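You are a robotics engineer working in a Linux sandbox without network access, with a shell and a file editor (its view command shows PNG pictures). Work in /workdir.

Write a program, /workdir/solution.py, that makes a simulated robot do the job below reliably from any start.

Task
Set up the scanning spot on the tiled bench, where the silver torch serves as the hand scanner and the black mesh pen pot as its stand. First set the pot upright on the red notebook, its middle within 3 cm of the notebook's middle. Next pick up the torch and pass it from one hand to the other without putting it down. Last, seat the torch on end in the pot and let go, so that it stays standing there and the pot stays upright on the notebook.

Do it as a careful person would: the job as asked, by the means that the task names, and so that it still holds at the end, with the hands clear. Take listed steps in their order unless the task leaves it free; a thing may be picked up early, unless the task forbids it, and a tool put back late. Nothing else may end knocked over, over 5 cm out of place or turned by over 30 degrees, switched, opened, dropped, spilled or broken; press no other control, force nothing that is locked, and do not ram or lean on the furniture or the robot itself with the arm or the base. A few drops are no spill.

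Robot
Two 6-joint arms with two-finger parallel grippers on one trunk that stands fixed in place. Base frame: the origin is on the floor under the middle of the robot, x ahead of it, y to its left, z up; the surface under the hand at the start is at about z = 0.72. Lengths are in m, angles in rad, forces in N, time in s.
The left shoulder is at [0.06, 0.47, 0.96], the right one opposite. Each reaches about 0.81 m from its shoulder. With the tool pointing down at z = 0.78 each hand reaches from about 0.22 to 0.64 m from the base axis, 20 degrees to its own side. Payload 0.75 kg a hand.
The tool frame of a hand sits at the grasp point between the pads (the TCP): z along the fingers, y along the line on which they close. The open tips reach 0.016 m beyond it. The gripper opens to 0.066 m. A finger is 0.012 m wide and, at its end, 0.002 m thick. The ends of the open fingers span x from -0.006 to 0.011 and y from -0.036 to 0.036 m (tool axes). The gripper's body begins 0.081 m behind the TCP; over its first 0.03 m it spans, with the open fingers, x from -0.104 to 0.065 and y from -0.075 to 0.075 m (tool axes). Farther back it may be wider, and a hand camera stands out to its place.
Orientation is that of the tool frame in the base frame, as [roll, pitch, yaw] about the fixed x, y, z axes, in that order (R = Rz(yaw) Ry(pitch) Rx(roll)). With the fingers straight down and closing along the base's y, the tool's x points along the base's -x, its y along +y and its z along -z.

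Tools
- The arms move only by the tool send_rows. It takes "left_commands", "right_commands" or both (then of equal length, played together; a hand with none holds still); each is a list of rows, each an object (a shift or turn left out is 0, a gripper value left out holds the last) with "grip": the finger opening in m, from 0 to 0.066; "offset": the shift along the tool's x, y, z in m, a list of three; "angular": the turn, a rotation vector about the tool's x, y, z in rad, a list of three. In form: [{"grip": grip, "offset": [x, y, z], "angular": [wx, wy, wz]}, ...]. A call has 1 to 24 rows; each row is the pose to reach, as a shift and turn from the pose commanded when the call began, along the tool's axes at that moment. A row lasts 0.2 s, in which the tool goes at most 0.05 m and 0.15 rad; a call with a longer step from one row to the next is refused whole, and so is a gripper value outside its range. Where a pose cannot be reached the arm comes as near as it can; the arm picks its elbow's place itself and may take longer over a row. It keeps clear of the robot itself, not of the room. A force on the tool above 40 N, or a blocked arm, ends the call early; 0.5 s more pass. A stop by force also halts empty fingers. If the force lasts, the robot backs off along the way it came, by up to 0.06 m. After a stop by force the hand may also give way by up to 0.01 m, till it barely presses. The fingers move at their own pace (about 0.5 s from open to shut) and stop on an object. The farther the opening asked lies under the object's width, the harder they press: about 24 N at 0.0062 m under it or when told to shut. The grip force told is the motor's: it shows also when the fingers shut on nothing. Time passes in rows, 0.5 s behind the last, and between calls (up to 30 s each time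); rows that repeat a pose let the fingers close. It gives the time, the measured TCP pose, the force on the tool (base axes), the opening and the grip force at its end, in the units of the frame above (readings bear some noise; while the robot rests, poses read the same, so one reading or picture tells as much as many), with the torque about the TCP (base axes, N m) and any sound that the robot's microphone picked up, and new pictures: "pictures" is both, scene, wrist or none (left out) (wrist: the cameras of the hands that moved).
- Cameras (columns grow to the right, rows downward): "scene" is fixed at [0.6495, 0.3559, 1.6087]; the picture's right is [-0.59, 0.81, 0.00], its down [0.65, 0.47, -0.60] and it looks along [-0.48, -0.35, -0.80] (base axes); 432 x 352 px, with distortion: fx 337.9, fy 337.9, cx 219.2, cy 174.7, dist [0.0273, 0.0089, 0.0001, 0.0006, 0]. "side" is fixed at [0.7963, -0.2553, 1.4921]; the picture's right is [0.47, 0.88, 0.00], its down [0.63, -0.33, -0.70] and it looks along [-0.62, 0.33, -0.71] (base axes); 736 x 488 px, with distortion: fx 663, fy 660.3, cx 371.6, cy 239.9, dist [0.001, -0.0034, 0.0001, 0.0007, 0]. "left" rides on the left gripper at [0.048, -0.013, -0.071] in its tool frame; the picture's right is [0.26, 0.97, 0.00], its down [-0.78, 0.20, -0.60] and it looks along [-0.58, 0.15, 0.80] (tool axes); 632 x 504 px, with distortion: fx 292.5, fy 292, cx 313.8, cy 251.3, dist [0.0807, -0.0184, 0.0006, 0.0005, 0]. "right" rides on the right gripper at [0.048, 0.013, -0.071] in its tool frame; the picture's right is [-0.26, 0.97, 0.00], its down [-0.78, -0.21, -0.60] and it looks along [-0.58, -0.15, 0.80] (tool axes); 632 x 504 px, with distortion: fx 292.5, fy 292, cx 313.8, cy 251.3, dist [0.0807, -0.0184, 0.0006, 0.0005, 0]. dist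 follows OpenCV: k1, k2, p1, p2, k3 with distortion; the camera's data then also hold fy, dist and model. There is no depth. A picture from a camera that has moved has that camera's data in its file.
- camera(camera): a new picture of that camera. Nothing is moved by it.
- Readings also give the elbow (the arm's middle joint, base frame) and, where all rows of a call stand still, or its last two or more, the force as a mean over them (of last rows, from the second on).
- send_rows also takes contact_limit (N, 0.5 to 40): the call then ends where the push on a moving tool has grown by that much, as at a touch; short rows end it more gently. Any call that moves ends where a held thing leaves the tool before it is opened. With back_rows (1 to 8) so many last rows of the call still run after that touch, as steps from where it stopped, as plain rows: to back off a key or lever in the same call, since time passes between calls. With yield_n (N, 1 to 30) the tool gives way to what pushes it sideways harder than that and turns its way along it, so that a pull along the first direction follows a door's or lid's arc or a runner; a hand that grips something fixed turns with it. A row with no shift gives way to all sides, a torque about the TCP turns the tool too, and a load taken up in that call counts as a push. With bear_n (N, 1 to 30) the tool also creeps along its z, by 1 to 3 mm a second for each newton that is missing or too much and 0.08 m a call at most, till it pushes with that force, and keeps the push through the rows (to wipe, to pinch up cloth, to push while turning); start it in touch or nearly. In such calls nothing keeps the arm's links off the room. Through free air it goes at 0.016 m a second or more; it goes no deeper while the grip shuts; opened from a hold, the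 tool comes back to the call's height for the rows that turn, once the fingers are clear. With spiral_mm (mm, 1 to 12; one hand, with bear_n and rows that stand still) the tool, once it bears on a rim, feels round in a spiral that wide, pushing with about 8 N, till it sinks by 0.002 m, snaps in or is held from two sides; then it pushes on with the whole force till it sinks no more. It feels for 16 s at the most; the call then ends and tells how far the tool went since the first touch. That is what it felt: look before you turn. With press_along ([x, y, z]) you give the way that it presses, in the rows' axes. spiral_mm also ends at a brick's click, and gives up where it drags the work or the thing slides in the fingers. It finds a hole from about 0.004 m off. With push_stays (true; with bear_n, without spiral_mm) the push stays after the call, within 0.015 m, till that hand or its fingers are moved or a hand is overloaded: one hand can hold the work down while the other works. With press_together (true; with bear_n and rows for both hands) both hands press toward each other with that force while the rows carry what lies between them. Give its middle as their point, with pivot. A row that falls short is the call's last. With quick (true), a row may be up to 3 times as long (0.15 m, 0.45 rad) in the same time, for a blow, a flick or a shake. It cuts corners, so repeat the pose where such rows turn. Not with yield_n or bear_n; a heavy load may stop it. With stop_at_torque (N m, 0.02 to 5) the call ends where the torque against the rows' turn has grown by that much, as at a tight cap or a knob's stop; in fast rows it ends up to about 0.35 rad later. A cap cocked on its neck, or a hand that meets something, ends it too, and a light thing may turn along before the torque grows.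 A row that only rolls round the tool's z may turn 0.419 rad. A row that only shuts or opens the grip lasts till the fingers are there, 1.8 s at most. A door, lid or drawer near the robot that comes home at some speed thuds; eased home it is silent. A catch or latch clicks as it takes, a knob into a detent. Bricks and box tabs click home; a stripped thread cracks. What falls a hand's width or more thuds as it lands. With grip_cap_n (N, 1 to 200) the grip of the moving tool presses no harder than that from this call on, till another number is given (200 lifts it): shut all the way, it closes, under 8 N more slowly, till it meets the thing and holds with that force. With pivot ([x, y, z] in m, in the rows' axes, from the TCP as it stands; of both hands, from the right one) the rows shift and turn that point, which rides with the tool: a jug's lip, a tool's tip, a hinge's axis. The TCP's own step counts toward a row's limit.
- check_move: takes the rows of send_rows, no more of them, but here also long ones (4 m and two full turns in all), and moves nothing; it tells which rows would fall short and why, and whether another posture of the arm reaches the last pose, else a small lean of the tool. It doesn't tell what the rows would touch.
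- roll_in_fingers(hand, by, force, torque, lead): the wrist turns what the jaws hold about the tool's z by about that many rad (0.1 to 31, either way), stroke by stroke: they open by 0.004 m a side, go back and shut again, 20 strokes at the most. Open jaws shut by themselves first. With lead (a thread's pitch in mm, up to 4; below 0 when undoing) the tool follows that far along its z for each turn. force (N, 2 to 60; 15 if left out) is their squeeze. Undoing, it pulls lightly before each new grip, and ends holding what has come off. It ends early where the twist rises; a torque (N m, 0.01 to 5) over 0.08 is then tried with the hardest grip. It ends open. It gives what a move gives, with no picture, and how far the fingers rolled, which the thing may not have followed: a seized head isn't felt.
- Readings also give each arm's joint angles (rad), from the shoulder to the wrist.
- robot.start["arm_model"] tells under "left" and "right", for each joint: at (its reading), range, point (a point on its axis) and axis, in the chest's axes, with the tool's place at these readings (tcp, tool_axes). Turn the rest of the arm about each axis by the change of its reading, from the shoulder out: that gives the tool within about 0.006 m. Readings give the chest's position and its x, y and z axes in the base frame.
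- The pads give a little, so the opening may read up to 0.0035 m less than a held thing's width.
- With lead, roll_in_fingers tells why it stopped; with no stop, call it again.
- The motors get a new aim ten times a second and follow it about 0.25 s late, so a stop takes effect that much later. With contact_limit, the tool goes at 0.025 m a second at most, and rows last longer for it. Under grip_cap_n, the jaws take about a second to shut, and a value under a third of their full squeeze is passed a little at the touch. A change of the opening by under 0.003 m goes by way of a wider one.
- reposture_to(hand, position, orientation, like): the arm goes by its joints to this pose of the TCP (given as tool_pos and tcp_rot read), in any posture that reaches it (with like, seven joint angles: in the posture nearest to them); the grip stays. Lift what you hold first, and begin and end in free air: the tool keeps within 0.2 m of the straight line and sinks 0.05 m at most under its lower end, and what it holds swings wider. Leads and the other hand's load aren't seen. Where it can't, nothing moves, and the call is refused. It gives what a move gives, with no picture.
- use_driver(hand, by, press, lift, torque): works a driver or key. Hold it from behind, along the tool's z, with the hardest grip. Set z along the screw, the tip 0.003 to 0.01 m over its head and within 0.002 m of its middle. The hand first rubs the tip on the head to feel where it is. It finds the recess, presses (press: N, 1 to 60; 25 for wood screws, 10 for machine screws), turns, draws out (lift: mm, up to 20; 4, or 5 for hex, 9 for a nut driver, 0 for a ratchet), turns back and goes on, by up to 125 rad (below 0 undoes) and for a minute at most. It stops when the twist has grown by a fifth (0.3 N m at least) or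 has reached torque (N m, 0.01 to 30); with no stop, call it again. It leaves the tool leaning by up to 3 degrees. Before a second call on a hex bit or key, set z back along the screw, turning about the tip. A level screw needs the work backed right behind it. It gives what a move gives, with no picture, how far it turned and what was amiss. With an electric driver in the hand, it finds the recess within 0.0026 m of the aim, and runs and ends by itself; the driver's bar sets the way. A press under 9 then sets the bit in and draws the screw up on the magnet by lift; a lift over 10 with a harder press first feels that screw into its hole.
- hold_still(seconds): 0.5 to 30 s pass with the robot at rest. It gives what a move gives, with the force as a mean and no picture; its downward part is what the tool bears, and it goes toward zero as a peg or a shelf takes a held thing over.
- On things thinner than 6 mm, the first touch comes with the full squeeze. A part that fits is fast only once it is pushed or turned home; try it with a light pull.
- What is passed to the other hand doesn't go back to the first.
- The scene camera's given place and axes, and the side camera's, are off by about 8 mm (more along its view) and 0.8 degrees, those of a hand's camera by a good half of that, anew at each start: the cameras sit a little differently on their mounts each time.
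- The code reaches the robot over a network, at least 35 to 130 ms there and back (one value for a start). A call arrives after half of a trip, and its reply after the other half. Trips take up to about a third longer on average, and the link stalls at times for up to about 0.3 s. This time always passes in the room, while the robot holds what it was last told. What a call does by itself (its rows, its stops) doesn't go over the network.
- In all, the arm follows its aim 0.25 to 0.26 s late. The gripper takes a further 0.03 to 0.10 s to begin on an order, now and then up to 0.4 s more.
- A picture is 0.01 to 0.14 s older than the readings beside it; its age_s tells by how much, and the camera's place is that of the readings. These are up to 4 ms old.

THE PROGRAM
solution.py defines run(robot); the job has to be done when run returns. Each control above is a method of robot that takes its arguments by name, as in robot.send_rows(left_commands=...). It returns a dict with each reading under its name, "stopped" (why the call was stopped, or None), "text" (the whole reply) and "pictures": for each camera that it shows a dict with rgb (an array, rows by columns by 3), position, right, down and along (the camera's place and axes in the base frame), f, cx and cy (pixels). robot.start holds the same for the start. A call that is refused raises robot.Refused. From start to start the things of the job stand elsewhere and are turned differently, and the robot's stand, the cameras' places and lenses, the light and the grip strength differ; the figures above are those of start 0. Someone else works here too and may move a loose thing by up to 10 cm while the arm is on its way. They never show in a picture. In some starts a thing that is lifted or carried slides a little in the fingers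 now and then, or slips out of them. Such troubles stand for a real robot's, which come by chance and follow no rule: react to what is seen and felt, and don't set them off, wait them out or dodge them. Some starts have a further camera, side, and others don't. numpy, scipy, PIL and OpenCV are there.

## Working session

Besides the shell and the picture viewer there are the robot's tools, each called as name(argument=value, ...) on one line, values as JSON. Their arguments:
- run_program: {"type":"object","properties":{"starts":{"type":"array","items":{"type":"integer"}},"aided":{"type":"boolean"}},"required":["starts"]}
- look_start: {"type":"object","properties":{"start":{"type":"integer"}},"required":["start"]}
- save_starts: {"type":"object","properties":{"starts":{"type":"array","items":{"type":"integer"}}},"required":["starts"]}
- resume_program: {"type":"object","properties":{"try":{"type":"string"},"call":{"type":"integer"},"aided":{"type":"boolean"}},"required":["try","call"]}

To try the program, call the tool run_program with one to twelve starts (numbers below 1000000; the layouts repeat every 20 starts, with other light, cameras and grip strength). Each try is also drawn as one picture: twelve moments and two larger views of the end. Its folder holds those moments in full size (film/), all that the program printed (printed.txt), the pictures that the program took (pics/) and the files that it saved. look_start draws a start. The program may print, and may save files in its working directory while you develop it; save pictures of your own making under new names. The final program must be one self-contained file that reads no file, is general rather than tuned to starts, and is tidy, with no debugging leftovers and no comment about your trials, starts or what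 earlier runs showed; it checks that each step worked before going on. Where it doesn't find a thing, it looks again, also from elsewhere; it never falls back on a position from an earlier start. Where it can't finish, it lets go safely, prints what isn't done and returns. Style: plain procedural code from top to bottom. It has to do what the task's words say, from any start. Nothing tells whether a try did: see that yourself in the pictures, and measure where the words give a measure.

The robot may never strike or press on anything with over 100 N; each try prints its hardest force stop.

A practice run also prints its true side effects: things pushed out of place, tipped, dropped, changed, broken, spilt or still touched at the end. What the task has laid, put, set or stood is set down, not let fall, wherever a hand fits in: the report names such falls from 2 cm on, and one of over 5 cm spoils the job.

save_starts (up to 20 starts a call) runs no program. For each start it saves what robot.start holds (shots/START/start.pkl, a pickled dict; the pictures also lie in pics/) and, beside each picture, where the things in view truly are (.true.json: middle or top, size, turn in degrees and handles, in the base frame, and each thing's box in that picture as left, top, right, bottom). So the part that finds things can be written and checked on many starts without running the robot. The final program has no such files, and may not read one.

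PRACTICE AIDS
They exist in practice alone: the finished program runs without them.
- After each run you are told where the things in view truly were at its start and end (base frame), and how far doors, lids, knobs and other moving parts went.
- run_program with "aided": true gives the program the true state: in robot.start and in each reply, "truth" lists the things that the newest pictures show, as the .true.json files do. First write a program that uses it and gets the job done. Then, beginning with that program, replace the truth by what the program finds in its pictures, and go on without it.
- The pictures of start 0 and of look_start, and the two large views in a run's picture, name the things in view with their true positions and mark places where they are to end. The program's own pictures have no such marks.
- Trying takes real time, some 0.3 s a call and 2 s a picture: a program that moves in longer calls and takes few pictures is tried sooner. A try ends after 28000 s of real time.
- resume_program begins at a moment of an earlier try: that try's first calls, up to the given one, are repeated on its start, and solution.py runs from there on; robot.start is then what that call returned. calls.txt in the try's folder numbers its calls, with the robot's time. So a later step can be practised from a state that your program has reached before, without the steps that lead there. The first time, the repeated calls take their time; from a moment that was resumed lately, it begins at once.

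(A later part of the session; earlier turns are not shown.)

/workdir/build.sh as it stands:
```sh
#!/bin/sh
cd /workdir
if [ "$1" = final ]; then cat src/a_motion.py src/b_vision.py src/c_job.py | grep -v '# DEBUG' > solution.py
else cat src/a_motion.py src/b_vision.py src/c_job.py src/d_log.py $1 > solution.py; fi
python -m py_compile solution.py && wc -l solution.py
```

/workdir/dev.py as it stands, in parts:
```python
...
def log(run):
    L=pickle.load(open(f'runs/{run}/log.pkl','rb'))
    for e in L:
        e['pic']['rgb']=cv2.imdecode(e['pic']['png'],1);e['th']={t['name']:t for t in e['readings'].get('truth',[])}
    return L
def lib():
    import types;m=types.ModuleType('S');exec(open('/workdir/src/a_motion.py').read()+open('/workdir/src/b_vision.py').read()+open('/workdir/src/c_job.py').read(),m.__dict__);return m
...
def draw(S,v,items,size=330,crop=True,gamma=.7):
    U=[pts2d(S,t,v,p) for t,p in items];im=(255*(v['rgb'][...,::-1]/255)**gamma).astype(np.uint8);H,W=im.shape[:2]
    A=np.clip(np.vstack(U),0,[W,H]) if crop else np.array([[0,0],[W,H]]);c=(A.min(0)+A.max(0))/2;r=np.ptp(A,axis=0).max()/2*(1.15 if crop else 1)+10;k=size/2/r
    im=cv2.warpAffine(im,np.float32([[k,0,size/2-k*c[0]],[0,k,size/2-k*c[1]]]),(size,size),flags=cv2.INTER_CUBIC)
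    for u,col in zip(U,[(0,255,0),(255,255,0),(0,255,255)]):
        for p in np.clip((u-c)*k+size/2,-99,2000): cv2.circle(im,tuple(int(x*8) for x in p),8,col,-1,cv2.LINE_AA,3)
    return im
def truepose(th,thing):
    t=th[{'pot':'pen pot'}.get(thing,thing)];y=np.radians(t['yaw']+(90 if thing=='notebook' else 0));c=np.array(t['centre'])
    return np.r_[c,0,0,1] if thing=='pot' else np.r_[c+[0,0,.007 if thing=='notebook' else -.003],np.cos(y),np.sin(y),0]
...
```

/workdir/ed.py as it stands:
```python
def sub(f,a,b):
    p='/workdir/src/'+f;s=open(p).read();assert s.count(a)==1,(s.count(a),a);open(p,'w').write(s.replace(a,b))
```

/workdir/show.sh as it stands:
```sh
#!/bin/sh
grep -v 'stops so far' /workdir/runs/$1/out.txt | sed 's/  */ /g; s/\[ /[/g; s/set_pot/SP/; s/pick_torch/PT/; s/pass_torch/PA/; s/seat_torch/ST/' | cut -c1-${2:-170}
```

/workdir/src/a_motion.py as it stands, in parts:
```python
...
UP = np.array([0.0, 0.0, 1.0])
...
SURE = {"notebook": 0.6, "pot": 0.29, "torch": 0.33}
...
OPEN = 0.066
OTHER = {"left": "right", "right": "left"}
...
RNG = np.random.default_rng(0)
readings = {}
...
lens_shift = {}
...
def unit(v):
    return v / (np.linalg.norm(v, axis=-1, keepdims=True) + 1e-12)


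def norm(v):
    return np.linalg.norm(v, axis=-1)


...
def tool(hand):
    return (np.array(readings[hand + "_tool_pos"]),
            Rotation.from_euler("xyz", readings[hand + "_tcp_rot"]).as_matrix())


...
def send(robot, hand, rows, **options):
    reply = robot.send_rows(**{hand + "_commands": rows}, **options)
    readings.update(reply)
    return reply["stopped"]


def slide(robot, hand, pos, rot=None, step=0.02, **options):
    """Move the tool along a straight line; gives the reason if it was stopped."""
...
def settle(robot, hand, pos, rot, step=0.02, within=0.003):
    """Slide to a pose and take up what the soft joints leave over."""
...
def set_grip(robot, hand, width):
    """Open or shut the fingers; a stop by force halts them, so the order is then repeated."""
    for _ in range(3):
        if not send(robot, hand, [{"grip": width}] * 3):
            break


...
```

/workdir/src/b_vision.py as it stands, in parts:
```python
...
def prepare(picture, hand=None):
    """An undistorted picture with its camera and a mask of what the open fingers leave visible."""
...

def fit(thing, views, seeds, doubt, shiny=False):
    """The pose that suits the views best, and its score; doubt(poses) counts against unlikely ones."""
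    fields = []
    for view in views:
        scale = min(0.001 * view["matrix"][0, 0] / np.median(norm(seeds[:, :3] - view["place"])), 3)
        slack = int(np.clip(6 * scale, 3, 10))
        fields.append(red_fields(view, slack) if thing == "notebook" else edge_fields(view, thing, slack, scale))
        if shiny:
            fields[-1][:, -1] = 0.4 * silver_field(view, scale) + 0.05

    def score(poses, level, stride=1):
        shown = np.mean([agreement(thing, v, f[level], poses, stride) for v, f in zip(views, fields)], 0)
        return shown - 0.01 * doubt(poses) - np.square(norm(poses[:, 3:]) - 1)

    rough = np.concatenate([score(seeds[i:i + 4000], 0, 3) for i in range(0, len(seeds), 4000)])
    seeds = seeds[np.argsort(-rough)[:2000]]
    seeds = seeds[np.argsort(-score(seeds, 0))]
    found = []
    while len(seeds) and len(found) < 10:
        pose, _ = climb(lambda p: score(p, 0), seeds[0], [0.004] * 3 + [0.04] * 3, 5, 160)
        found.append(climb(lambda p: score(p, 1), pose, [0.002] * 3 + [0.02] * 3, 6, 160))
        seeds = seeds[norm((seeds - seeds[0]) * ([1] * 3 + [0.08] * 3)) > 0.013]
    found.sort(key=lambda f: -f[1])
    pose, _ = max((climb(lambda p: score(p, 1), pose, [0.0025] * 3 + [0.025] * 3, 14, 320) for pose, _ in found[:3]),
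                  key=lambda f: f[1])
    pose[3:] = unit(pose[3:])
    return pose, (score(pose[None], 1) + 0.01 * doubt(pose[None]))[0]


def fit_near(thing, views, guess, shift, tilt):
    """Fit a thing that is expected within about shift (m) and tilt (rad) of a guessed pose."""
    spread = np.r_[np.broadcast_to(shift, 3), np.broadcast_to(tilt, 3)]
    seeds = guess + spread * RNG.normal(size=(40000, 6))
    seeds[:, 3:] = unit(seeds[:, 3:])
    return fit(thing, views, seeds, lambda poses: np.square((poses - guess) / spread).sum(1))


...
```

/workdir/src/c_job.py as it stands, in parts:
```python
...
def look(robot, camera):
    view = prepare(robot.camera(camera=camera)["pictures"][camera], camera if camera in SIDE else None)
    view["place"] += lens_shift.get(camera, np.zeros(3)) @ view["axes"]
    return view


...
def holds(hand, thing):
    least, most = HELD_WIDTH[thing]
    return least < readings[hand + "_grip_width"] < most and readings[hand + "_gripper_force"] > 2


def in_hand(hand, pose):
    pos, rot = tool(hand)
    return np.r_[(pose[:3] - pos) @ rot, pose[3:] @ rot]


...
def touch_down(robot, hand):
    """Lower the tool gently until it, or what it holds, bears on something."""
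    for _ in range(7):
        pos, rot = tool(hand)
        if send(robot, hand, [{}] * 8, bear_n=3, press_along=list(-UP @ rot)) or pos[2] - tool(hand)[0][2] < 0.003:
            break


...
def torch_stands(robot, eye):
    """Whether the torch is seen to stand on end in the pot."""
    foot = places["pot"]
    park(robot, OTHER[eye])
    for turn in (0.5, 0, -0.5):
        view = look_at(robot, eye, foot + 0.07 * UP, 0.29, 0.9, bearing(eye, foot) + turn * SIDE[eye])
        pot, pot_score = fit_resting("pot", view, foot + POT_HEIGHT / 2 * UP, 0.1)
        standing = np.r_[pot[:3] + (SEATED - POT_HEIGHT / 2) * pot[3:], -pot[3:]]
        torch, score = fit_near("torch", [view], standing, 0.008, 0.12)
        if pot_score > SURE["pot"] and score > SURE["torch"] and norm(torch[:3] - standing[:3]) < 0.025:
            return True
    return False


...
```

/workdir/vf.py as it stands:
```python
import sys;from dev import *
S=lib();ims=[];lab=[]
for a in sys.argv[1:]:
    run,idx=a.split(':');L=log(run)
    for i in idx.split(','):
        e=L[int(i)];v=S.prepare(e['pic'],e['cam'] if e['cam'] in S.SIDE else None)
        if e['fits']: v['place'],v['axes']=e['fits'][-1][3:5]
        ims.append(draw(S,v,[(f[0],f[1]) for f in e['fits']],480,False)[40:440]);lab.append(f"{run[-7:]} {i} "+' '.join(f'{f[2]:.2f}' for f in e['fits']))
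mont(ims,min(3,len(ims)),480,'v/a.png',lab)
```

View /workdir/v/a.png

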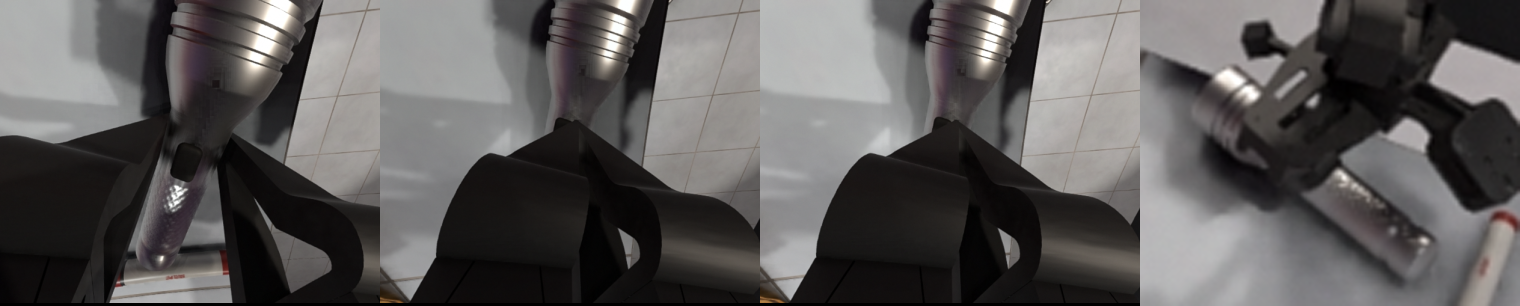

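```bash
cd /workdir && grep fit_lens runs/012_start57/out.txt; ./show.sh 012_start57 130 | sed 's/ p\[[^]]*\]t[0-9]*//' | grep -B8 'PT>grip' | head -9; cat > t19.py <<'E'
from dev import *
import re
S=lib();L=log('013_start57');e=L[0];S.readings.update(e['readings'])
ls=np.array([float(x) for x in re.findall(r'-?\d+\.\d*',[l for l in open('runs/012_start57/out.txt') if 'fit_lens' in l][0])])
v=S.prepare(e['pic']);v['place']+=ls@v['axes'];v['visible'][230:]=False
t=truepose(e['th'],'torch');p,s=S.fit_near('torch',[v],t,.008,.08);print(S.in_hand('left',p).round(4),s,S.tool('left'))
pos,rot=S.tool('left');im=draw(S,v,[('torch',p)],632,False,.5)
cv2.imwrite('v/a.png',im[60:560])
E
python t19.py
```

```text
   PLAN fit_lens [-0.002 -0.001 -0.001]
   PLAN fit_lens [-0.004  0.    -0.005]
 FIT #14 left PT>line_up torch 0.48 [296 388 736] [-0.34 -0.94 0.09] err [-3 5 -6]
 81.4 PT>line_up>settle rows l [298 393 800] g65.6 F[3 1 8] t[299 383 742]t0 
 FIT #15 left PT>line_up torch 0.45 [296 388 736] [-0.33 -0.94 0.11] err [-3 5 -6]
 83.5 PT>settle rows l [296 387 777] g65.6 F[4 1 7] t[299 383 742]t0 
 85.1 PT rows l [293 378 744] g65.6 F[2 2 7] t[299 383 742]t0 
 87.3 PT>touch_down rows l [292 378 738] g65.6 F[1 -1 7] t[299 383 742]t0 
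 89.5 PT>touch_down rows l [292 378 738] g65.6 F[0 2 9] t[299 383 742]t0 
 90.6 PT rows l [287 378 743] g65.6 F[8 -1 -13] t[299 383 742]t0 
 92.0 PT>grip rows l [286 378 743] g27.4 F[9 0 -6] t[290 386 743]t6 
[-0.0108 -0.0018 -0.0025  0.988   0.053   0.1453] 0.29794779419898987 (array([0.2862, 0.3784, 0.7426]), array([[-0.32562205, -0.94170811, -0.08459386],
       [-0.92877311,  0.33533348, -0.15789858],
       [ 0.17706153,  0.02715324, -0.98382515]]))
```

View /workdir/v/a.png

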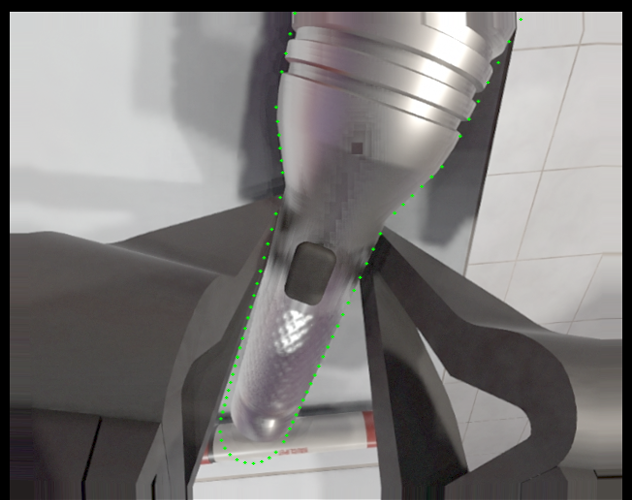

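```bash
cd /workdir && cat > x_lift.py <<'E'
def _run(robot):
    readings.update(robot.start);h='left';p0,rot=tool(h);lens_shift[h]=np.array([-.002,-.001,-.001]);t=np.array([.296,.388,.736,-.33,-.94,.1])
    for up in (0,0,0,0.004,0.007,0.010,0.013):
        if up: settle(robot,h,p0+up*UP,rot,within=0.0015)
        t,s=fit_near('torch',[look(robot,h)],t,0.01,0.08);q=in_hand(h,t)
        print('TRY',up,'read z',tool(h)[0][2],'axis beyond tcp',round(q[2]-q[0]*q[5]/q[3],4),'y',round(q[1],4),round(s,2))
        set_grip(robot,h,0);g=readings[h+'_grip_width']
        for k in range(2): slide(robot,h,tool(h)[0]+0.03*UP)
        print('HELD',g,readings[h+'_grip_width'])
        if not holds(h,'torch'): set_grip(robot,h,OPEN)
        settle(robot,h,p0+0.02*UP,rot);slide(robot,h,p0+0.008*UP,rot,0.01);touch_down(robot,h);set_grip(robot,h,OPEN);touch_down(robot,h)
E
./build.sh x_lift.py
```

```text
992 solution.py
```

resume_program(try="012_start57", call=58, aided=true)

```text
start 57: the program ran to its end; ended at 238 s after 97 calls; force stops 2, the hardest at 58 N; side effects: none; picture: runs/014_start57/film.png
truly, at the start (base frame, m): pen pot middle [0.326, -0.168, 0.769], turned -113.0 degrees; notebook middle [0.349, 0.132, 0.726], turned -82.0 degrees; torch middle [0.299, 0.383, 0.742], turned -110.0 degrees; low wooden cupboard middle [1.047, -0.712, 0.95], turned -90.0 degrees; marker pen middle [0.33, 0.493, 0.729], turned 0.0 degrees; striped cushion middle [0.68, 0.144, 0.75]
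truly, at the end (base frame, m): pen pot middle [0.345, 0.136, 0.782], turned -91.0 degrees; notebook middle [0.349, 0.132, 0.726], turned -81.0 degrees; torch middle [0.295, 0.381, 0.742], turned -108.0 degrees; low wooden cupboard middle [1.047, -0.712, 0.95], turned -90.0 degrees; marker pen middle [0.33, 0.493, 0.729], turned 0.0 degrees; first side wall of the open box middle [0.315, 0.808, 0.748], turned to 90.0 degrees (shut 90.0, open 0.0); first lid wing of the open box middle [0.373, 0.794, 0.819], turned to 6.0 degrees (shut 90.0, open 0.0)
truly, parts that move: first lid wing of the open box turns from 90 (shut) to 0 (open) degrees: 6 at the start, 6 to 6 on the way, 6 at the end; first side wall of the open box turns from 90 (shut) to 0 (open) degrees: 90 at the start, 90 to 90 on the way, 90 at the end
TRY 0 read z 0.7382 axis beyond tcp -0.0021 y -0.0031 0.39
  91.7 STOP stopped in row 1 (left hand): the force on the tool passed its limit at 58 N (the readings are from after
HELD 0.026 0.0
TRY 0 read z 0.7383 axis beyond tcp -0.0023 y 0.0149 0.49
 111.0 STOP stopped in row 1 (left hand): the force on the tool passed its limit at 40 N (the readings are from after
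HELD 0.026 0.026
TRY 0 read z 0.7381 axis beyond tcp -0.0021 y 0.0012 0.44
HELD 0.026 0.026
TRY 0.004 read z 0.7422 axis beyond tcp 0.0022 y 0.0026 0.44
HELD 0.0278 0.0278
TRY 0.007 read z 0.7447 axis beyond tcp 0.0051 y 0.0014 0.44
 175.5 STOP stopped in row 3 (left hand): the held thing left the tool; the commanded pose is now the measured one
HELD 0.029 0.0
TRY 0.01 read z 0.7501 axis beyond tcp 0.0104 y 0.0011 0.41
HELD 0.029 0.029
TRY 0.013 read z 0.7519 axis beyond tcp 0.0121 y 0.002 0.42
HELD 0.0291 0.0291
```

```bash
cd /workdir && ./show.sh 014_start57 100| sed 's/ p\[[^]]*\]t[0-9]*//' | grep -B5 'HELD.* 0.0$'; ./build.sh
```

```text
TRY 0 read z 0.7382 axis beyond tcp -0.0021 y -0.0031 0.39
 91.7 rows l [286 380 738] g39.9 F[-2 -1 3] t[284 389 742]t0 STOP stopped in row 1 
 93.1 rows l [282 381 738] g26.0 F[0 0 3] t[286 388 742]t1 
 94.4 rows l [280 382 762] g28.8 F[7 -3 -15] t[285 388 758]t5 
 95.6 rows l [278 382 792] g0.0 F[4 -3 -11] t[280 388 742]t36 
HELD 0.026 0.0
--
 FIT #4 left torch 0.44 [293 382 739] [-0.34 -0.94 0.09] err [2 2 -3]
TRY 0.007 read z 0.7447 axis beyond tcp 0.0051 y 0.0014 0.44
 173.4 rows l [293 378 745] g29.0 F[4 -3 -5] t[293 379 742]t35 
 175.5 rows l [293 379 776] g0.0 F[-3 0 -2] t[294 380 742]t36 STOP stopped in row 3
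 176.7 rows l [288 380 800] g0.0 F[-1 0 -12] t[294 380 742]t36 
HELD 0.029 0.0
981 solution.py
```

```bash
cd /workdir && cat > x_drop.py <<'E'
_done=[];_travel=travel;_settle=settle;_withdraw=withdraw
def _drop(robot,h,why):
    _done.append(1);print('DROP',why,np.round(tool(h)[0],3))
    send(robot,h,[{'grip':readings[h+'_grip_width']+0.008}]*4);set_grip(robot,h,0);set_grip(robot,h,0)
def _mode(robot): return MODES[int(abs(robot.start['left_tool_pos'][0])*1e4+.5)%len(MODES)]
def withdraw(robot,h):
    _withdraw(robot,h)
    if not _done and _mode(robot)=='A' and inspect.stack(0)[1].function=='pass_torch': _drop(robot,OTHER[h],'A')
def travel(robot,h,*a,**k):
    _travel(robot,h,*a,**k)
    f=inspect.stack(0)[1].function
    if not _done and holds(h,'torch') and {'B':'seat_torch','D':'pass_torch'}.get(_mode(robot))==f: _drop(robot,h,_mode(robot))
def settle(robot,h,pos,*a,**k):
    if not _done and _mode(robot)=='C' and holds(h,'pot') and norm((pos-tool(h)[0])[:2])>.1:
        _settle(robot,h,(pos+tool(h)[0])/2,*a,**k);_drop(robot,h,'C')
    _settle(robot,h,pos,*a,**k)
MODES='AAB'
E
./build.sh x_drop.py
```

```text
998 solution.py
```

run_program(starts=[60,61,62,63,64,65], aided=true)

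```text
start 60: the program ran to its end; ended at 141 s after 95 calls; force stops 0; side effects: none; picture: runs/015_start60/film.png
truly, at the start (base frame, m): pen pot middle [0.287, -0.212, 0.769], turned -15.0 degrees; notebook middle [0.362, 0.087, 0.726], turned 0.0 degrees; torch middle [0.405, 0.297, 0.742], turned 46.0 degrees; low wooden cupboard middle [1.047, -0.862, 0.95], turned -90.0 degrees; marker pen middle [0.33, 0.429, 0.729], turned 0.0 degrees; striped cushion middle [0.68, -0.006, 0.75]
truly, at the end (base frame, m): pen pot middle [0.373, 0.093, 0.782], turned -19.0 degrees; notebook middle [0.362, 0.087, 0.726], turned 0.0 degrees; torch middle [0.365, 0.09, 0.819], turned -69.0 degrees; low wooden cupboard middle [1.047, -0.862, 0.95], turned -90.0 degrees; marker pen middle [0.33, 0.429, 0.729], turned 0.0 degrees; first lid wing of the open box middle [0.373, 0.644, 0.819], turned to 6.0 degrees (shut 90.0, open 0.0); tuck flap of the open box middle [0.383, 0.73, 0.884], turned to 4.0 degrees (shut 90.0, open 0.0)
truly, parts that move: first lid wing of the open box turns from 90 (shut) to 0 (open) degrees: 6 at the start, 6 to 6 on the way, 6 at the end; tuck flap of the open box turns from 90 (shut) to 0 (open) degrees: 4 at the start, 4 to 4 on the way, 4 at the end; first side wall of the open box turns from 90 (shut) to 0 (open) degrees: 90 at the start, 90 to 90 on the way, 90 at the end; lid of the open box turns from 90 (shut) to -10 (open) degrees: -8 at the start, -8 to -8 on the way, -8 at the end; rim fold of the open box turns from 90 (shut) to 0 (open) degrees: 90 at the start, 90 to 90 on the way, 90 at the end; back wall of the open box turns from 90 (shut) to 0 (open) degrees: 90 at the start, 90 to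 90 on the way, 90 at the end; locking flap of the open box turns from 90 (shut) to 0 (open) degrees: 90 at the start, 90 to 90 on the way, 90 at the end
DROP B [0.353 0.089 1.02 ]
Trying again: the torch has slipped from the fingers.
Done.

start 61: the program ran to its end; ended at 657 s after 474 calls; force stops 0; side effects: none; picture: runs/015_start61/film.png
truly, at the start (base frame, m): pen pot middle [0.396, -0.203, 0.769], turned -86.0 degrees; notebook middle [0.305, 0.031, 0.726], turned 6.0 degrees; torch middle [0.296, 0.343, 0.742], turned -158.0 degrees; low wooden cupboard middle [1.047, -0.762, 0.95], turned -90.0 degrees; marker pen middle [0.33, 0.439, 0.729], turned 0.0 degrees
truly, at the end (base frame, m): pen pot middle [0.295, 0.038, 0.782], turned -74.0 degrees; notebook middle [0.303, 0.032, 0.726], turned 6.0 degrees; torch middle [0.416, -0.067, 0.735], turned -128.0 degrees; low wooden cupboard middle [1.047, -0.762, 0.95], turned -90.0 degrees; marker pen middle [0.33, 0.439, 0.729], turned 0.0 degrees
truly, parts that move: first lid wing of the open box turns from 90 (shut) to 0 (open) degrees: 6 at the start, 6 to 6 on the way, 6 at the end; first side wall of the open box turns from 90 (shut) to 0 (open) degrees: 90 at the start, 90 to 90 on the way, 90 at the end
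  88.2 STOP stopped in row 8 (left hand): the held thing left the tool; the commanded pose is now the measured one
Trying again: the torch has slipped from the fingers.
DROP B [0.3   0.052 1.021]
Trying again: the torch has slipped from the fingers.
Trying again: the torch is not to be seen over the pot.
Trying again: the torch is not to be seen over the pot.
Trying again: the torch is not to be seen over the pot.
Trying again: the torch is not where it was.
Trying again: the torch is not where it was.
Trying again: the torch is not where it was.
Trying again: the torch is not where it was.
Trying again: the torch is not where it was.
Trying again: the torch is not where it was.
Trying again: the torch is not where it was.
Trying again: the torch is not where it was.
Trying again: the torch is not where it was.
Not done: passing the torch to the other hand; seating the torch in the pot.

start 62: the program ran to its end; ended at 290 s after 198 calls; force stops 0; side effects: none; picture: runs/015_start62/film.png
truly, at the start (base frame, m): pen pot middle [0.365, -0.157, 0.769], turned 86.0 degrees; notebook middle [0.399, 0.076, 0.726], turned -10.0 degrees; torch middle [0.412, 0.246, 0.742], turned -169.0 degrees; low wooden cupboard middle [1.147, -1.062, 0.95], turned -90.0 degrees; first lid wing of the open box middle [0.473, 0.444, 0.819], turned to 6.0 degrees (shut 90.0, open 0.0); marker pen middle [0.43, 0.419, 0.729], turned 0.0 degrees; first side wall of the open box middle [0.415, 0.458, 0.748], turned to 90.0 degrees (shut 90.0, open 0.0); tuck flap of the open box middle [0.483, 0.53, 0.884], turned to 4.0 degrees (shut 90.0, open 0.0); first front ear of the open box middle [0.364, 0.478, 0.749], turned to 90.0 degrees (shut 90.0,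 open 0.0); first back ear of the open box middle [0.466, 0.478, 0.748], turned to 90.0 degrees (shut 90.0, open 0.0); lid of the open box middle [0.475, 0.53, 0.823], turned to -8.0 degrees (shut 90.0, open -10.0); rim fold of the open box middle [0.364, 0.53, 0.775], turned to 90.0 degrees (shut 90.0, open 0.0); front wall of the open box middle [0.362, 0.53, 0.748], turned to 90.0 degrees (shut 90.0, open 0.0); back wall of the open box middle [0.468, 0.53, 0.748], turned to 90.0 degrees (shut 90.0, open 0.0)
truly, at the end (base frame, m): pen pot middle [0.397, 0.079, 0.782], turned 106.0 degrees; notebook middle [0.399, 0.076, 0.726], turned -10.0 degrees; low wooden cupboard middle [1.147, -1.062, 0.95], turned -90.0 degrees; first side wall of the open box middle [0.415, 0.458, 0.748], turned to 90.0 degrees (shut 90.0, open 0.0); marker pen middle [0.43, 0.419, 0.729], turned 0.0 degrees
truly, parts that move: first lid wing of the open box turns from 90 (shut) to 0 (open) degrees: 6 at the start, 6 to 6 on the way, 6 at the end; first side wall of the open box turns from 90 (shut) to 0 (open) degrees: 90 at the start, 90 to 90 on the way, 90 at the end; tuck flap of the open box turns from 90 (shut) to 0 (open) degrees: 4 at the start, 4 to 4 on the way, 4 at the end; first front ear of the open box turns from 90 (shut) to 0 (open) degrees: 90 at the start, 90 to 90 on the way, 90 at the end; first back ear of the open box turns from 90 (shut) to 0 (open) degrees: 90 at the start, 90 to 90 on the way, 90 at the end; lid of the open box turns from 90 (shut) to -10 (open) degrees: -8 at the start, -8 to -8 on the way, -8 at the end; rim fold of the open box turns from 90 (shut) to 0 (open) degrees: 90 at the start, 90 to 90 on the way, 90 at the end; front wall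 of the open box turns from 90 (shut) to 0 (open) degrees: 90 at the start, 90 to 90 on the way, 90 at the end
DROP A [ 0.38  -0.094  0.965]
TEXT heard: thud
TEXT heard: thud
Trying again: the torch has slipped from the fingers.
Trying again: the torch is not where it was.
Trying again: the torch is not where it was.
Trying again: the torch is not where it was.
Trying again: the torch is not where it was.
Done.

start 63: the program ran to its end; ended at 733 s after 532 calls; force stops 0; side effects: pen pot tipped; picture: runs/015_start63/film.png
truly, at the start (base frame, m): pen pot middle [0.323, -0.211, 0.769], turned 63.0 degrees; notebook middle [0.447, 0.014, 0.726], turned 46.0 degrees; torch middle [0.562, 0.148, 0.742], turned 123.0 degrees; low wooden cupboard middle [0.202, -1.208, 0.95], turned -135.0 degrees; marker pen middle [0.606, 0.21, 0.729], turned -45.0 degrees; striped cushion middle [0.547, -0.344, 0.75]
truly, at the end (base frame, m): pen pot middle [0.597, 0.099, 0.759], turned -167.0 degrees; notebook middle [0.447, 0.014, 0.726], turned 46.0 degrees; torch middle [0.582, 0.155, 0.744], turned -71.0 degrees; low wooden cupboard middle [0.202, -1.208, 0.95], turned -135.0 degrees; striped cushion middle [0.547, -0.344, 0.75]; marker pen middle [0.606, 0.21, 0.729], turned -46.0 degrees
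truly, parts that move: first lid wing of the open box turns from 90 (shut) to 0 (open) degrees: 6 at the start, 6 to 6 on the way, 6 at the end; first side wall of the open box turns from 90 (shut) to 0 (open) degrees: 90 at the start, 90 to 90 on the way, 90 at the end; tuck flap of the open box turns from 90 (shut) to 0 (open) degrees: 4 at the start, 4 to 4 on the way, 4 at the end; first front ear of the open box turns from 90 (shut) to 0 (open) degrees: 90 at the start, 90 to 90 on the way, 90 at the end; first back ear of the open box turns from 90 (shut) to 0 (open) degrees: 90 at the start, 90 to 90 on the way, 90 at the end; lid of the open box turns from 90 (shut) to -10 (open) degrees: -8 at the start, -8 to -8 on the way, -8 at the end; rim fold of the open box turns from 90 (shut) to 0 (open) degrees: 90 at the start, 90 to 90 on the way, 90 at the end; locking flap of the open box turns from 90 (shut) to 0 (open) degrees: 90 at the start, 90 to 90 on the way, 90 at the end
DROP B [0.446 0.009 1.02 ]
Trying again: the torch has slipped from the fingers.
Trying again: the pot or the notebook is out of reach.
Trying again: the pot is not to be seen.
Trying again: the pot or the notebook is out of reach.
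Trying again: the pot is not to be seen.
Trying again: the pot or the notebook is out of reach.
Trying again: the pot is not to be seen.
Trying again: the pot is not to be seen.
Trying again: the pot is not to be seen.
Trying again: the pot is not to be seen.
Trying again: the pot is not to be seen.
Trying again: the pot is not to be seen.
Trying again: the pot is not to be seen.
Trying again: the pot is not to be seen.
Not done: setting the pot on the notebook; passing the torch to the other hand; seating the torch in the pot.

start 64: the program ran to its end; ended at 569 s after 416 calls; force stops 0; side effects: none; picture: runs/015_start64/film.png
truly, at the start (base frame, m): pen pot middle [0.342, -0.019, 0.769], turned -105.0 degrees; notebook middle [0.285, 0.193, 0.726], turned 73.0 degrees; torch middle [0.322, 0.488, 0.742], turned -135.0 degrees; low wooden cupboard middle [0.997, -0.762, 0.95], turned -90.0 degrees; striped cushion middle [0.63, 0.094, 0.75]
truly, at the end (base frame, m): pen pot middle [0.287, 0.185, 0.782], turned -89.0 degrees; notebook middle [0.285, 0.193, 0.726], turned 72.0 degrees; torch middle [0.449, 0.065, 0.776], turned -145.0 degrees; low wooden cupboard middle [0.997, -0.762, 0.95], turned -90.0 degrees
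truly, parts that move: first lid wing of the open box turns from 90 (shut) to 0 (open) degrees: 6 at the start, 6 to 6 on the way, 6 at the end; first side wall of the open box turns from 90 (shut) to 0 (open) degrees: 90 at the start, 90 to 90 on the way, 90 at the end; tuck flap of the open box turns from 90 (shut) to 0 (open) degrees: 4 at the start, 4 to 4 on the way, 4 at the end; lid of the open box turns from 90 (shut) to -10 (open) degrees: -8 at the start, -8 to -8 on the way, -8 at the end; rim fold of the open box turns from 90 (shut) to 0 (open) degrees: 90 at the start, 90 to 90 on the way, 90 at the end; locking flap of the open box turns from 90 (shut) to 0 (open) degrees: 90 at the start, 90 to 90 on the way, 90 at the end; back wall of the open box turns from 90 (shut) to 0 (open) degrees: 90 at the start, 90 to 90 on the way, 90 at the end; first back ear of the open box turns from 90 (shut) to 0 (open) degrees: 90 at the start, 90 to 90 on the way, 90 at the end
DROP A [0.367 0.016 0.988]
TEXT heard: thud
Trying again: the torch has slipped from the fingers.
Trying again: the torch is not where it was.
Trying again: the torch is not where it was.
Trying again: the torch is not where it was.
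Trying again: the torch is not where it was.
Trying again: the torch is not where it was.
Trying again: the torch is not where it was.
Trying again: the torch is not where it was.
Trying again: the torch is not where it was.
Trying again: the torch is not where it was.
Trying again: the torch is not where it was.
Trying again: the torch is not where it was.
Trying again: the torch is not where it was.
Trying again: the torch is not where it was.
Not done: passing the torch to the other hand; seating the torch in the pot.

start 65: the program ran to its end; ended at 924 s after 661 calls; force stops 0; side effects: none; picture: runs/015_start65/film.png
truly, at the start (base frame, m): pen pot middle [0.333, -0.203, 0.769], turned -131.0 degrees; notebook middle [0.428, 0.008, 0.726], turned 99.0 degrees; torch middle [0.629, 0.206, 0.742], turned 176.0 degrees; low wooden cupboard middle [0.237, -1.173, 0.95], turned -135.0 degrees; striped cushion middle [0.582, -0.309, 0.75]
truly, at the end (base frame, m): pen pot middle [0.432, 0.018, 0.782], turned -126.0 degrees; notebook middle [0.428, 0.008, 0.726], turned 99.0 degrees; torch middle [0.364, -0.106, 0.802], turned -51.0 degrees; low wooden cupboard middle [0.237, -1.173, 0.95], turned -135.0 degrees; striped cushion middle [0.582, -0.309, 0.75]
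truly, parts that move: first lid wing of the open box turns from 90 (shut) to 0 (open) degrees: 6 at the start, 6 to 6 on the way, 6 at the end; first side wall of the open box turns from 90 (shut) to 0 (open) degrees: 90 at the start, 90 to 90 on the way, 90 at the end; tuck flap of the open box turns from 90 (shut) to 0 (open) degrees: 4 at the start, 4 to 4 on the way, 4 at the end; lid of the open box turns from 90 (shut) to -10 (open) degrees: -8 at the start, -8 to -8 on the way, -8 at the end; rim fold of the open box turns from 90 (shut) to 0 (open) degrees: 90 at the start, 90 to 90 on the way, 90 at the end; locking flap of the open box turns from 90 (shut) to 0 (open) degrees: 90 at the start, 90 to 90 on the way, 90 at the end; first front ear of the open box turns from 90 (shut) to 0 (open) degrees: 90 at the start, 90 to 90 on the way, 90 at the end; front wall of the open box turns from 90 (shut) to 0 (open) degrees: 90 at the start, 90 to 90 on the way, 90 at the end
Trying again: the pot is not where it was.
DROP A [ 0.379 -0.133  1.018]
TEXT heard: thud
Trying again: the torch has slipped from the fingers.
Trying again: the torch is not where it was.
Trying again: the torch is not where it was.
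Trying again: the torch is not where it was.
Trying again: the torch is not where it was.
Trying again: the torch is not where it was.
Trying again: the torch is not where it was.
Trying again: the torch is not where it was.
Trying again: the torch is not where it was.
Trying again: the torch is not where it was.
Trying again: the torch is not where it was.
Trying again: the torch is not where it was.
Trying again: the torch is not where it was.
Not done: passing the torch to the other hand; seating the torch in the pot.
```

```bash
cd /workdir && ./build.sh; ./show.sh 015_start62 | grep -A400 DROP | grep 'torch 0\.\|Trying' | head -22 | sed 's/FIT //'; echo; ./show.sh 015_start61 130| sed 's/ p\[[^]]*\]t[0-9]*//' | grep -A400 DROP | grep 'torch 0\.\|Trying\|grip\|PLAN plan_clasp\|PLAN seat' | head -32| sed 's/FIT //'
```

```text
981 solution.py
Trying again: the torch has slipped from the fingers.
 #19 left torch_stands>look_at torch 0.31 [368 61 821] [0.11 -0.04 -0.99] err [223 159 755]
 #20 left torch_stands>look_at torch 0.22 [381 81 820] [-0.05 -0.03 -1. ] err [236 179 754]
 #21 left torch_stands>look_at torch 0.31 [414 102 808] [0.03 -0.13 -0.99] err [269 200 742]
 #29 scene PT>find torch 0.40 [314 92 742] [-0.24 -0.97 0.06] err [169 190 676]
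 #30 side PT>find torch 0.29 [461 190 730] [0.99 -0.13 0.07] err [316 288 664]
 #31 left PT>find>look_at torch 0.37 [323 115 723] [0.11 0.99 0.06] err [178 213 657]
 #32 right PT>line_up torch 0.24 [327 115 727] [0.26 0.97 0.05] err [182 213 661]
Trying again: the torch is not where it was.
 #33 left torch_stands>look_at torch 0.31 [371 60 819] [0.06 -0.02 -1. ] err [226 158 753]
 #34 left torch_stands>look_at torch 0.19 [387 83 821] [-0.08 0.01 -1. ] err [242 181 755]
 #35 left torch_stands>look_at torch 0.21 [388 89 817] [-0.05 0.04 -1. ] err [243 187 751]
 #43 scene PT>find torch 0.41 [314 91 742] [-0.25 -0.97 0.05] err [169 189 676]
 #44 side PT>find torch 0.29 [461 190 731] [0.99 -0.12 0.08] err [316 288 665]
 #45 left PT>find>look_at torch 0.35 [321 115 728] [0.11 0.99 0.06] err [176 213 662]
 #46 right PT>line_up torch 0.35 [324 137 727] [-0.12 -0.99 0.06] err [179 235 661]
Trying again: the torch is not where it was.
 #47 left torch_stands>look_at torch 0.29 [371 60 821] [0.05 -0.01 -1. ] err [226 158 755]
 #48 left torch_stands>look_at torch 0.20 [383 82 820] [-0.04 0.04 -1. ] err [238 180 754]
 #49 left torch_stands>look_at torch 0.30 [415 100 807] [0.04 -0.16 -0.99] err [270 198 741]
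 #57 scene PT>find torch 0.40 [315 91 742] [-0.25 -0.97 0.05] err [170 189 676]
 #58 side PT>find torch 0.29 [461 191 732] [0.99 -0.12 0.09] err [316 289 666]

Trying again: the torch has slipped from the fingers.
 #31 left torch_stands>look_at torch 0.22 [283 86 818] [0.03 0.12 -0.99] err [-128 128 79]
 #32 left torch_stands>look_at torch 0.26 [291 87 807] [-0.08 -0.03 -1. ] err [-120 129 68]
 #33 left torch_stands>look_at torch 0.25 [266 75 823] [-0.04 0.06 -1. ] err [-145 117 84]
 199.3 SP>carry_pot>grip rows l [318 83 820] g2.7 F[-7 8 4] t[411 -42 739]t89 
 #45 scene PT>find torch 0.56 [401 -33 732] [0.15 -0.99 0.07] err [-10 9 -7]
 #46 side PT>find torch 0.46 [358 -110 734] [1. 0. 0.04] err [-53 -68 -5]
 #47 right PT>find>look_at torch 0.54 [404 -55 733] [0.13 -0.98 0.15] err [-7 -13 -6]
 PLAN plan_clasp [0.345, 'right', [-0.045, 3.142, 0.262, 0.0]]
 #48 right PT>line_up torch 0.37 [408 -51 739] [0.16 -0.98 0.08] err [-3 -9 0]
 #49 right PT>line_up torch 0.37 [407 -46 739] [0.15 -0.98 0.11] err [-4 -4 0]
 242.5 PT>grip rows r [402 0 752] g29.2 F[3 2 1] t[412 -42 737]t107 
 PLAN seat 76.54 [0.89 0.63 1.9 -0.68 -1.47 0.4 ] held [0.048 0. 0.001 0.93 -0. -0.367]
 #51 left ST>look_by_pot torch 0.21 [293 50 970] [0.06 0.12 -0.99] err [7 -26 -1]
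Trying again: the torch is not to be seen over the pot.
 PLAN seat 76.54 [0.89 0.63 1.9 -0.68 -1.47 0.4 ] held [0.048 0. 0.001 0.93 -0. -0.367]
 #53 left ST>look_by_pot torch 0.18 [292 40 948] [-0.06 0.11 -0.99] err [3 -36 -24]
Trying again: the torch is not to be seen over the pot.
 PLAN seat 76.54 [0.89 0.63 1.9 -0.68 -1.47 0.4 ] held [0.048 0. 0.001 0.93 -0. -0.367]
 #55 left ST>look_by_pot torch 0.18 [296 52 961] [0.03 -0. -1. ] err [9 -24 -8]
Trying again: the torch is not to be seen over the pot.
 #56 left torch_stands>look_at torch 0.28 [298 79 812] [0.09 -0.02 -1. ] err [-118 146 77]
 #57 left torch_stands>look_at torch 0.22 [276 57 807] [-0.1 -0.07 -0.99] err [-140 124 72]
 #58 left torch_stands>look_at torch 0.42 [305 69 809] [-0.01 -0.32 -0.95] err [-111 136 74]
 #66 scene PT>find torch 0.61 [419 -58 739] [-0.66 -0.75 -0.03] err [3 9 4]
 #67 side PT>find torch 0.54 [424 -79 738] [-0.59 -0.81 0.08] err [8 -12 3]
 #68 right PT>find>look_at torch 0.54 [414 -80 731] [-0.6 -0.78 0.15] err [-2 -13 -4]
 PLAN plan_clasp [0.205, 'right', [-0.045, 3.142, 0.175, 0.0]]
 #69 right PT>line_up torch 0.33 [419 -76 737] [-0.61 -0.78 0.12] err [3 -9 2]
 #70 right PT>line_up torch 0.32 [417 -77 738] [-0.61 -0.79 0.09] err [1 -10 3]
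Trying again: the torch is not where it was.
 #71 left torch_stands>look_at torch 0.28 [293 81 807] [0.02 -0.05 -1. ] err [-123 148 72]
```

```bash
cd /workdir && python vf.py 015_start61:51,58,68,70 015_start62:19,30; ./show.sh 015_start61 130 | grep -A9 '^ 242.5'
```

```text
 242.5 PT>grip rows r [402 0 752] g29.2 F[3 2 1] p[295 38 782]t0 t[412 -42 737]t107 
 245.1 PT rows r [396 -13 900] g27.9 F[-2 -2 -11] p[295 37 782]t0 t[402 -45 855]t92 
 PLAN seat 76.54 [0.89 0.63 1.9 -0.68 -1.47 0.4 ] held [0.048 0. 0.001 0.93 -0. -0.367]
 246.9 ST>travel>travel repo l [297 174 952] g65.8 F[10 -7 0] p[295 37 782]t0 t[403 -45 856]t92 
refused 1.3468687636997854
 248.7 ST>travel>travel repo r [483 24 919] g27.9 F[17 20 -4] p[295 37 782]t0 t[497 5 872]t71 
 250.2 ST>travel>travel repo r [507 59 1028] g27.9 F[15 22 -5] p[295 37 782]t0 t[532 69 984]t69 
refused 1.363737527399571
 251.7 ST>travel>travel repo r [436 65 1015] g27.9 F[3 5 2] p[295 37 782]t0 t[455 98 978]t78 
 253.2 ST>travel>travel repo r [304 27 1008] g27.9 F[6 10 -4] p[295 37 782]t0 t[290 78 980]t94 
```

View /workdir/v/a.png

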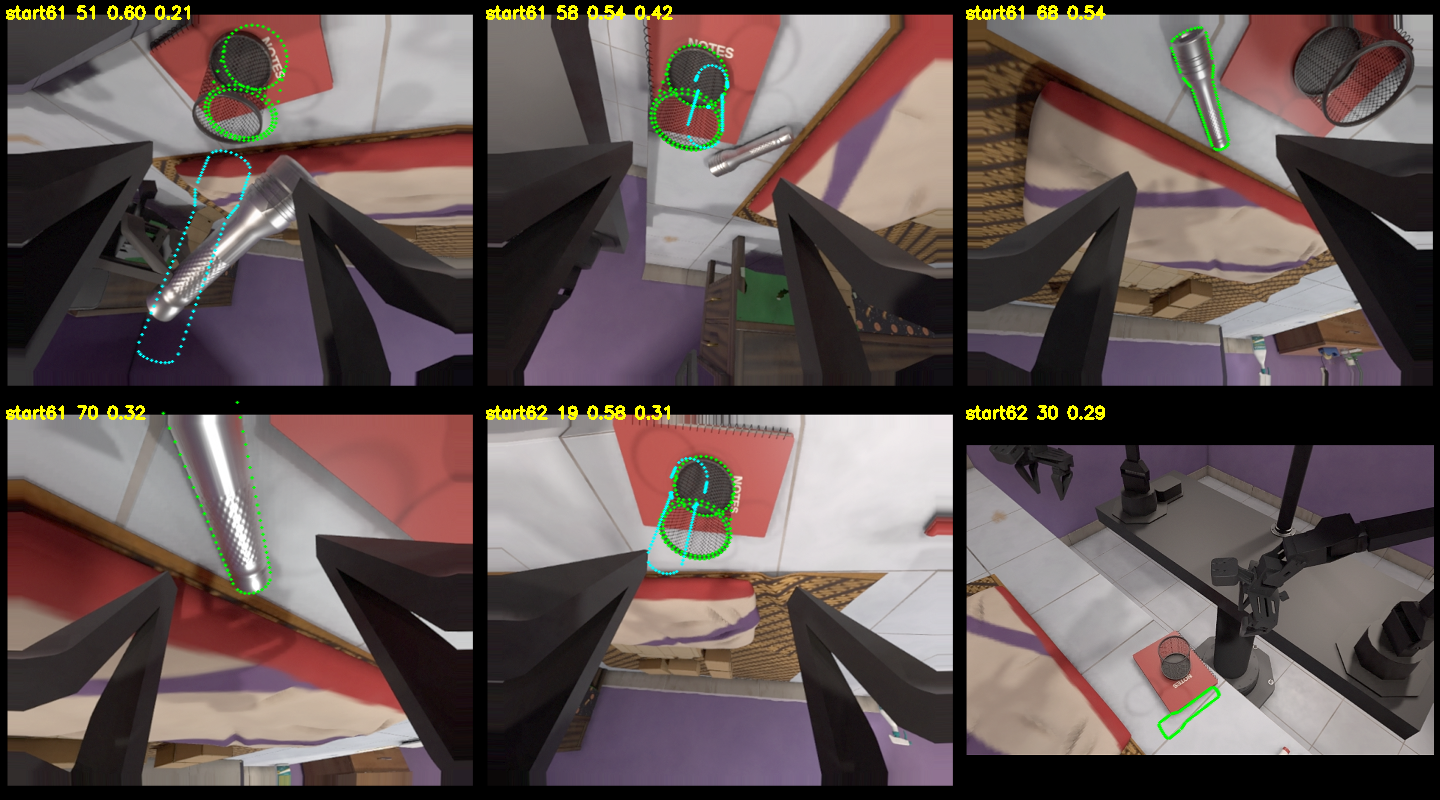

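```bash
cd /workdir && echo true; grep -h 'torch_stands>look_at torch' runs/00[789]*/out.txt runs/01[012]*/out.txt | awk '{print $6}' | sort | tr '\n' ' '; echo; echo false;  grep -h 'torch_stands>look_at torch' runs/015_start6[1245]/out.txt | awk '{print $6}' | sort | uniq -c | tail -9 | tr -s ' \n' ' '; cat > t20.py <<'E'
from dev import *
S=lib()
def score(e,shiny):
    v=S.prepare(e['pic'],e['cam']);v['place'],v['axes']=e['fits'][0][3:5];pot=e['fits'][0][1]
    g=np.r_[pot[:3]+(S.SEATED-.049)*pot[3:],-pot[3:]];sp=np.r_[[.008]*3,[.12]*3];seeds=g+sp*S.RNG.normal(size=(40000,6));seeds[:,3:]=S.unit(seeds[:,3:])
    return round(S.fit('torch',[v],seeds,lambda p:np.square((p-g)/sp).sum(1),shiny)[1],2)
for pat in('runs/01[12]*','runs/015_start6[1245]'):
    o=[]
    for run in sorted(glob.glob(pat)):
        E=[e for e in log(run[5:]) if e['tag'].startswith('torch_stands')];E.sort(key=lambda e:-e['fits'][-1][2])
        o+=[float(score(e,True)) for e in E[:4]]
    print(sorted(o))
E
echo; python t20.py
```

```text
true
0.43 0.44 0.47 0.47 0.48 0.48 0.49 0.52 0.53 0.53 0.53 0.54 0.55 0.55 0.55 0.55 0.55 0.56 0.56 0.57 0.57 0.59 0.60 0.60 
false
 9 0.27 12 0.28 9 0.29 8 0.30 6 0.31 3 0.32 2 0.33 1 0.37 1 0.42 
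[0.36, 0.4, 0.4, 0.41, 0.42, 0.42, 0.44, 0.46, 0.46, 0.54, 0.54, 0.57]
[-0.1, -0.06, -0.01, -0.0, 0.01, 0.03, 0.04, 0.04, 0.07, 0.08, 0.09, 0.09, 0.1, 0.1, 0.1, 0.11]
```

```bash
cd /workdir && python - <<'E'
from ed import sub
sub('b_vision.py','def fit_near(thing, views, guess, shift, tilt):','def fit_near(thing, views, guess, shift, tilt, shiny=False):')
sub('b_vision.py','np.square((poses - guess) / spread).sum(1))','np.square((poses - guess) / spread).sum(1), shiny)')
sub('b_vision.py','def fit(thing, views, seeds, doubt, shiny=False):','def fit(thing, views, seeds, doubt, shiny):')
sub('c_job.py','standing, 0.008, 0.12)','standing, 0.008, 0.12, shiny=True)')
sub('c_job.py','and score > SURE["torch"] and norm(torch','and score > 0.24 and norm(torch')
E
./build.sh
```

```text
981 solution.py
```

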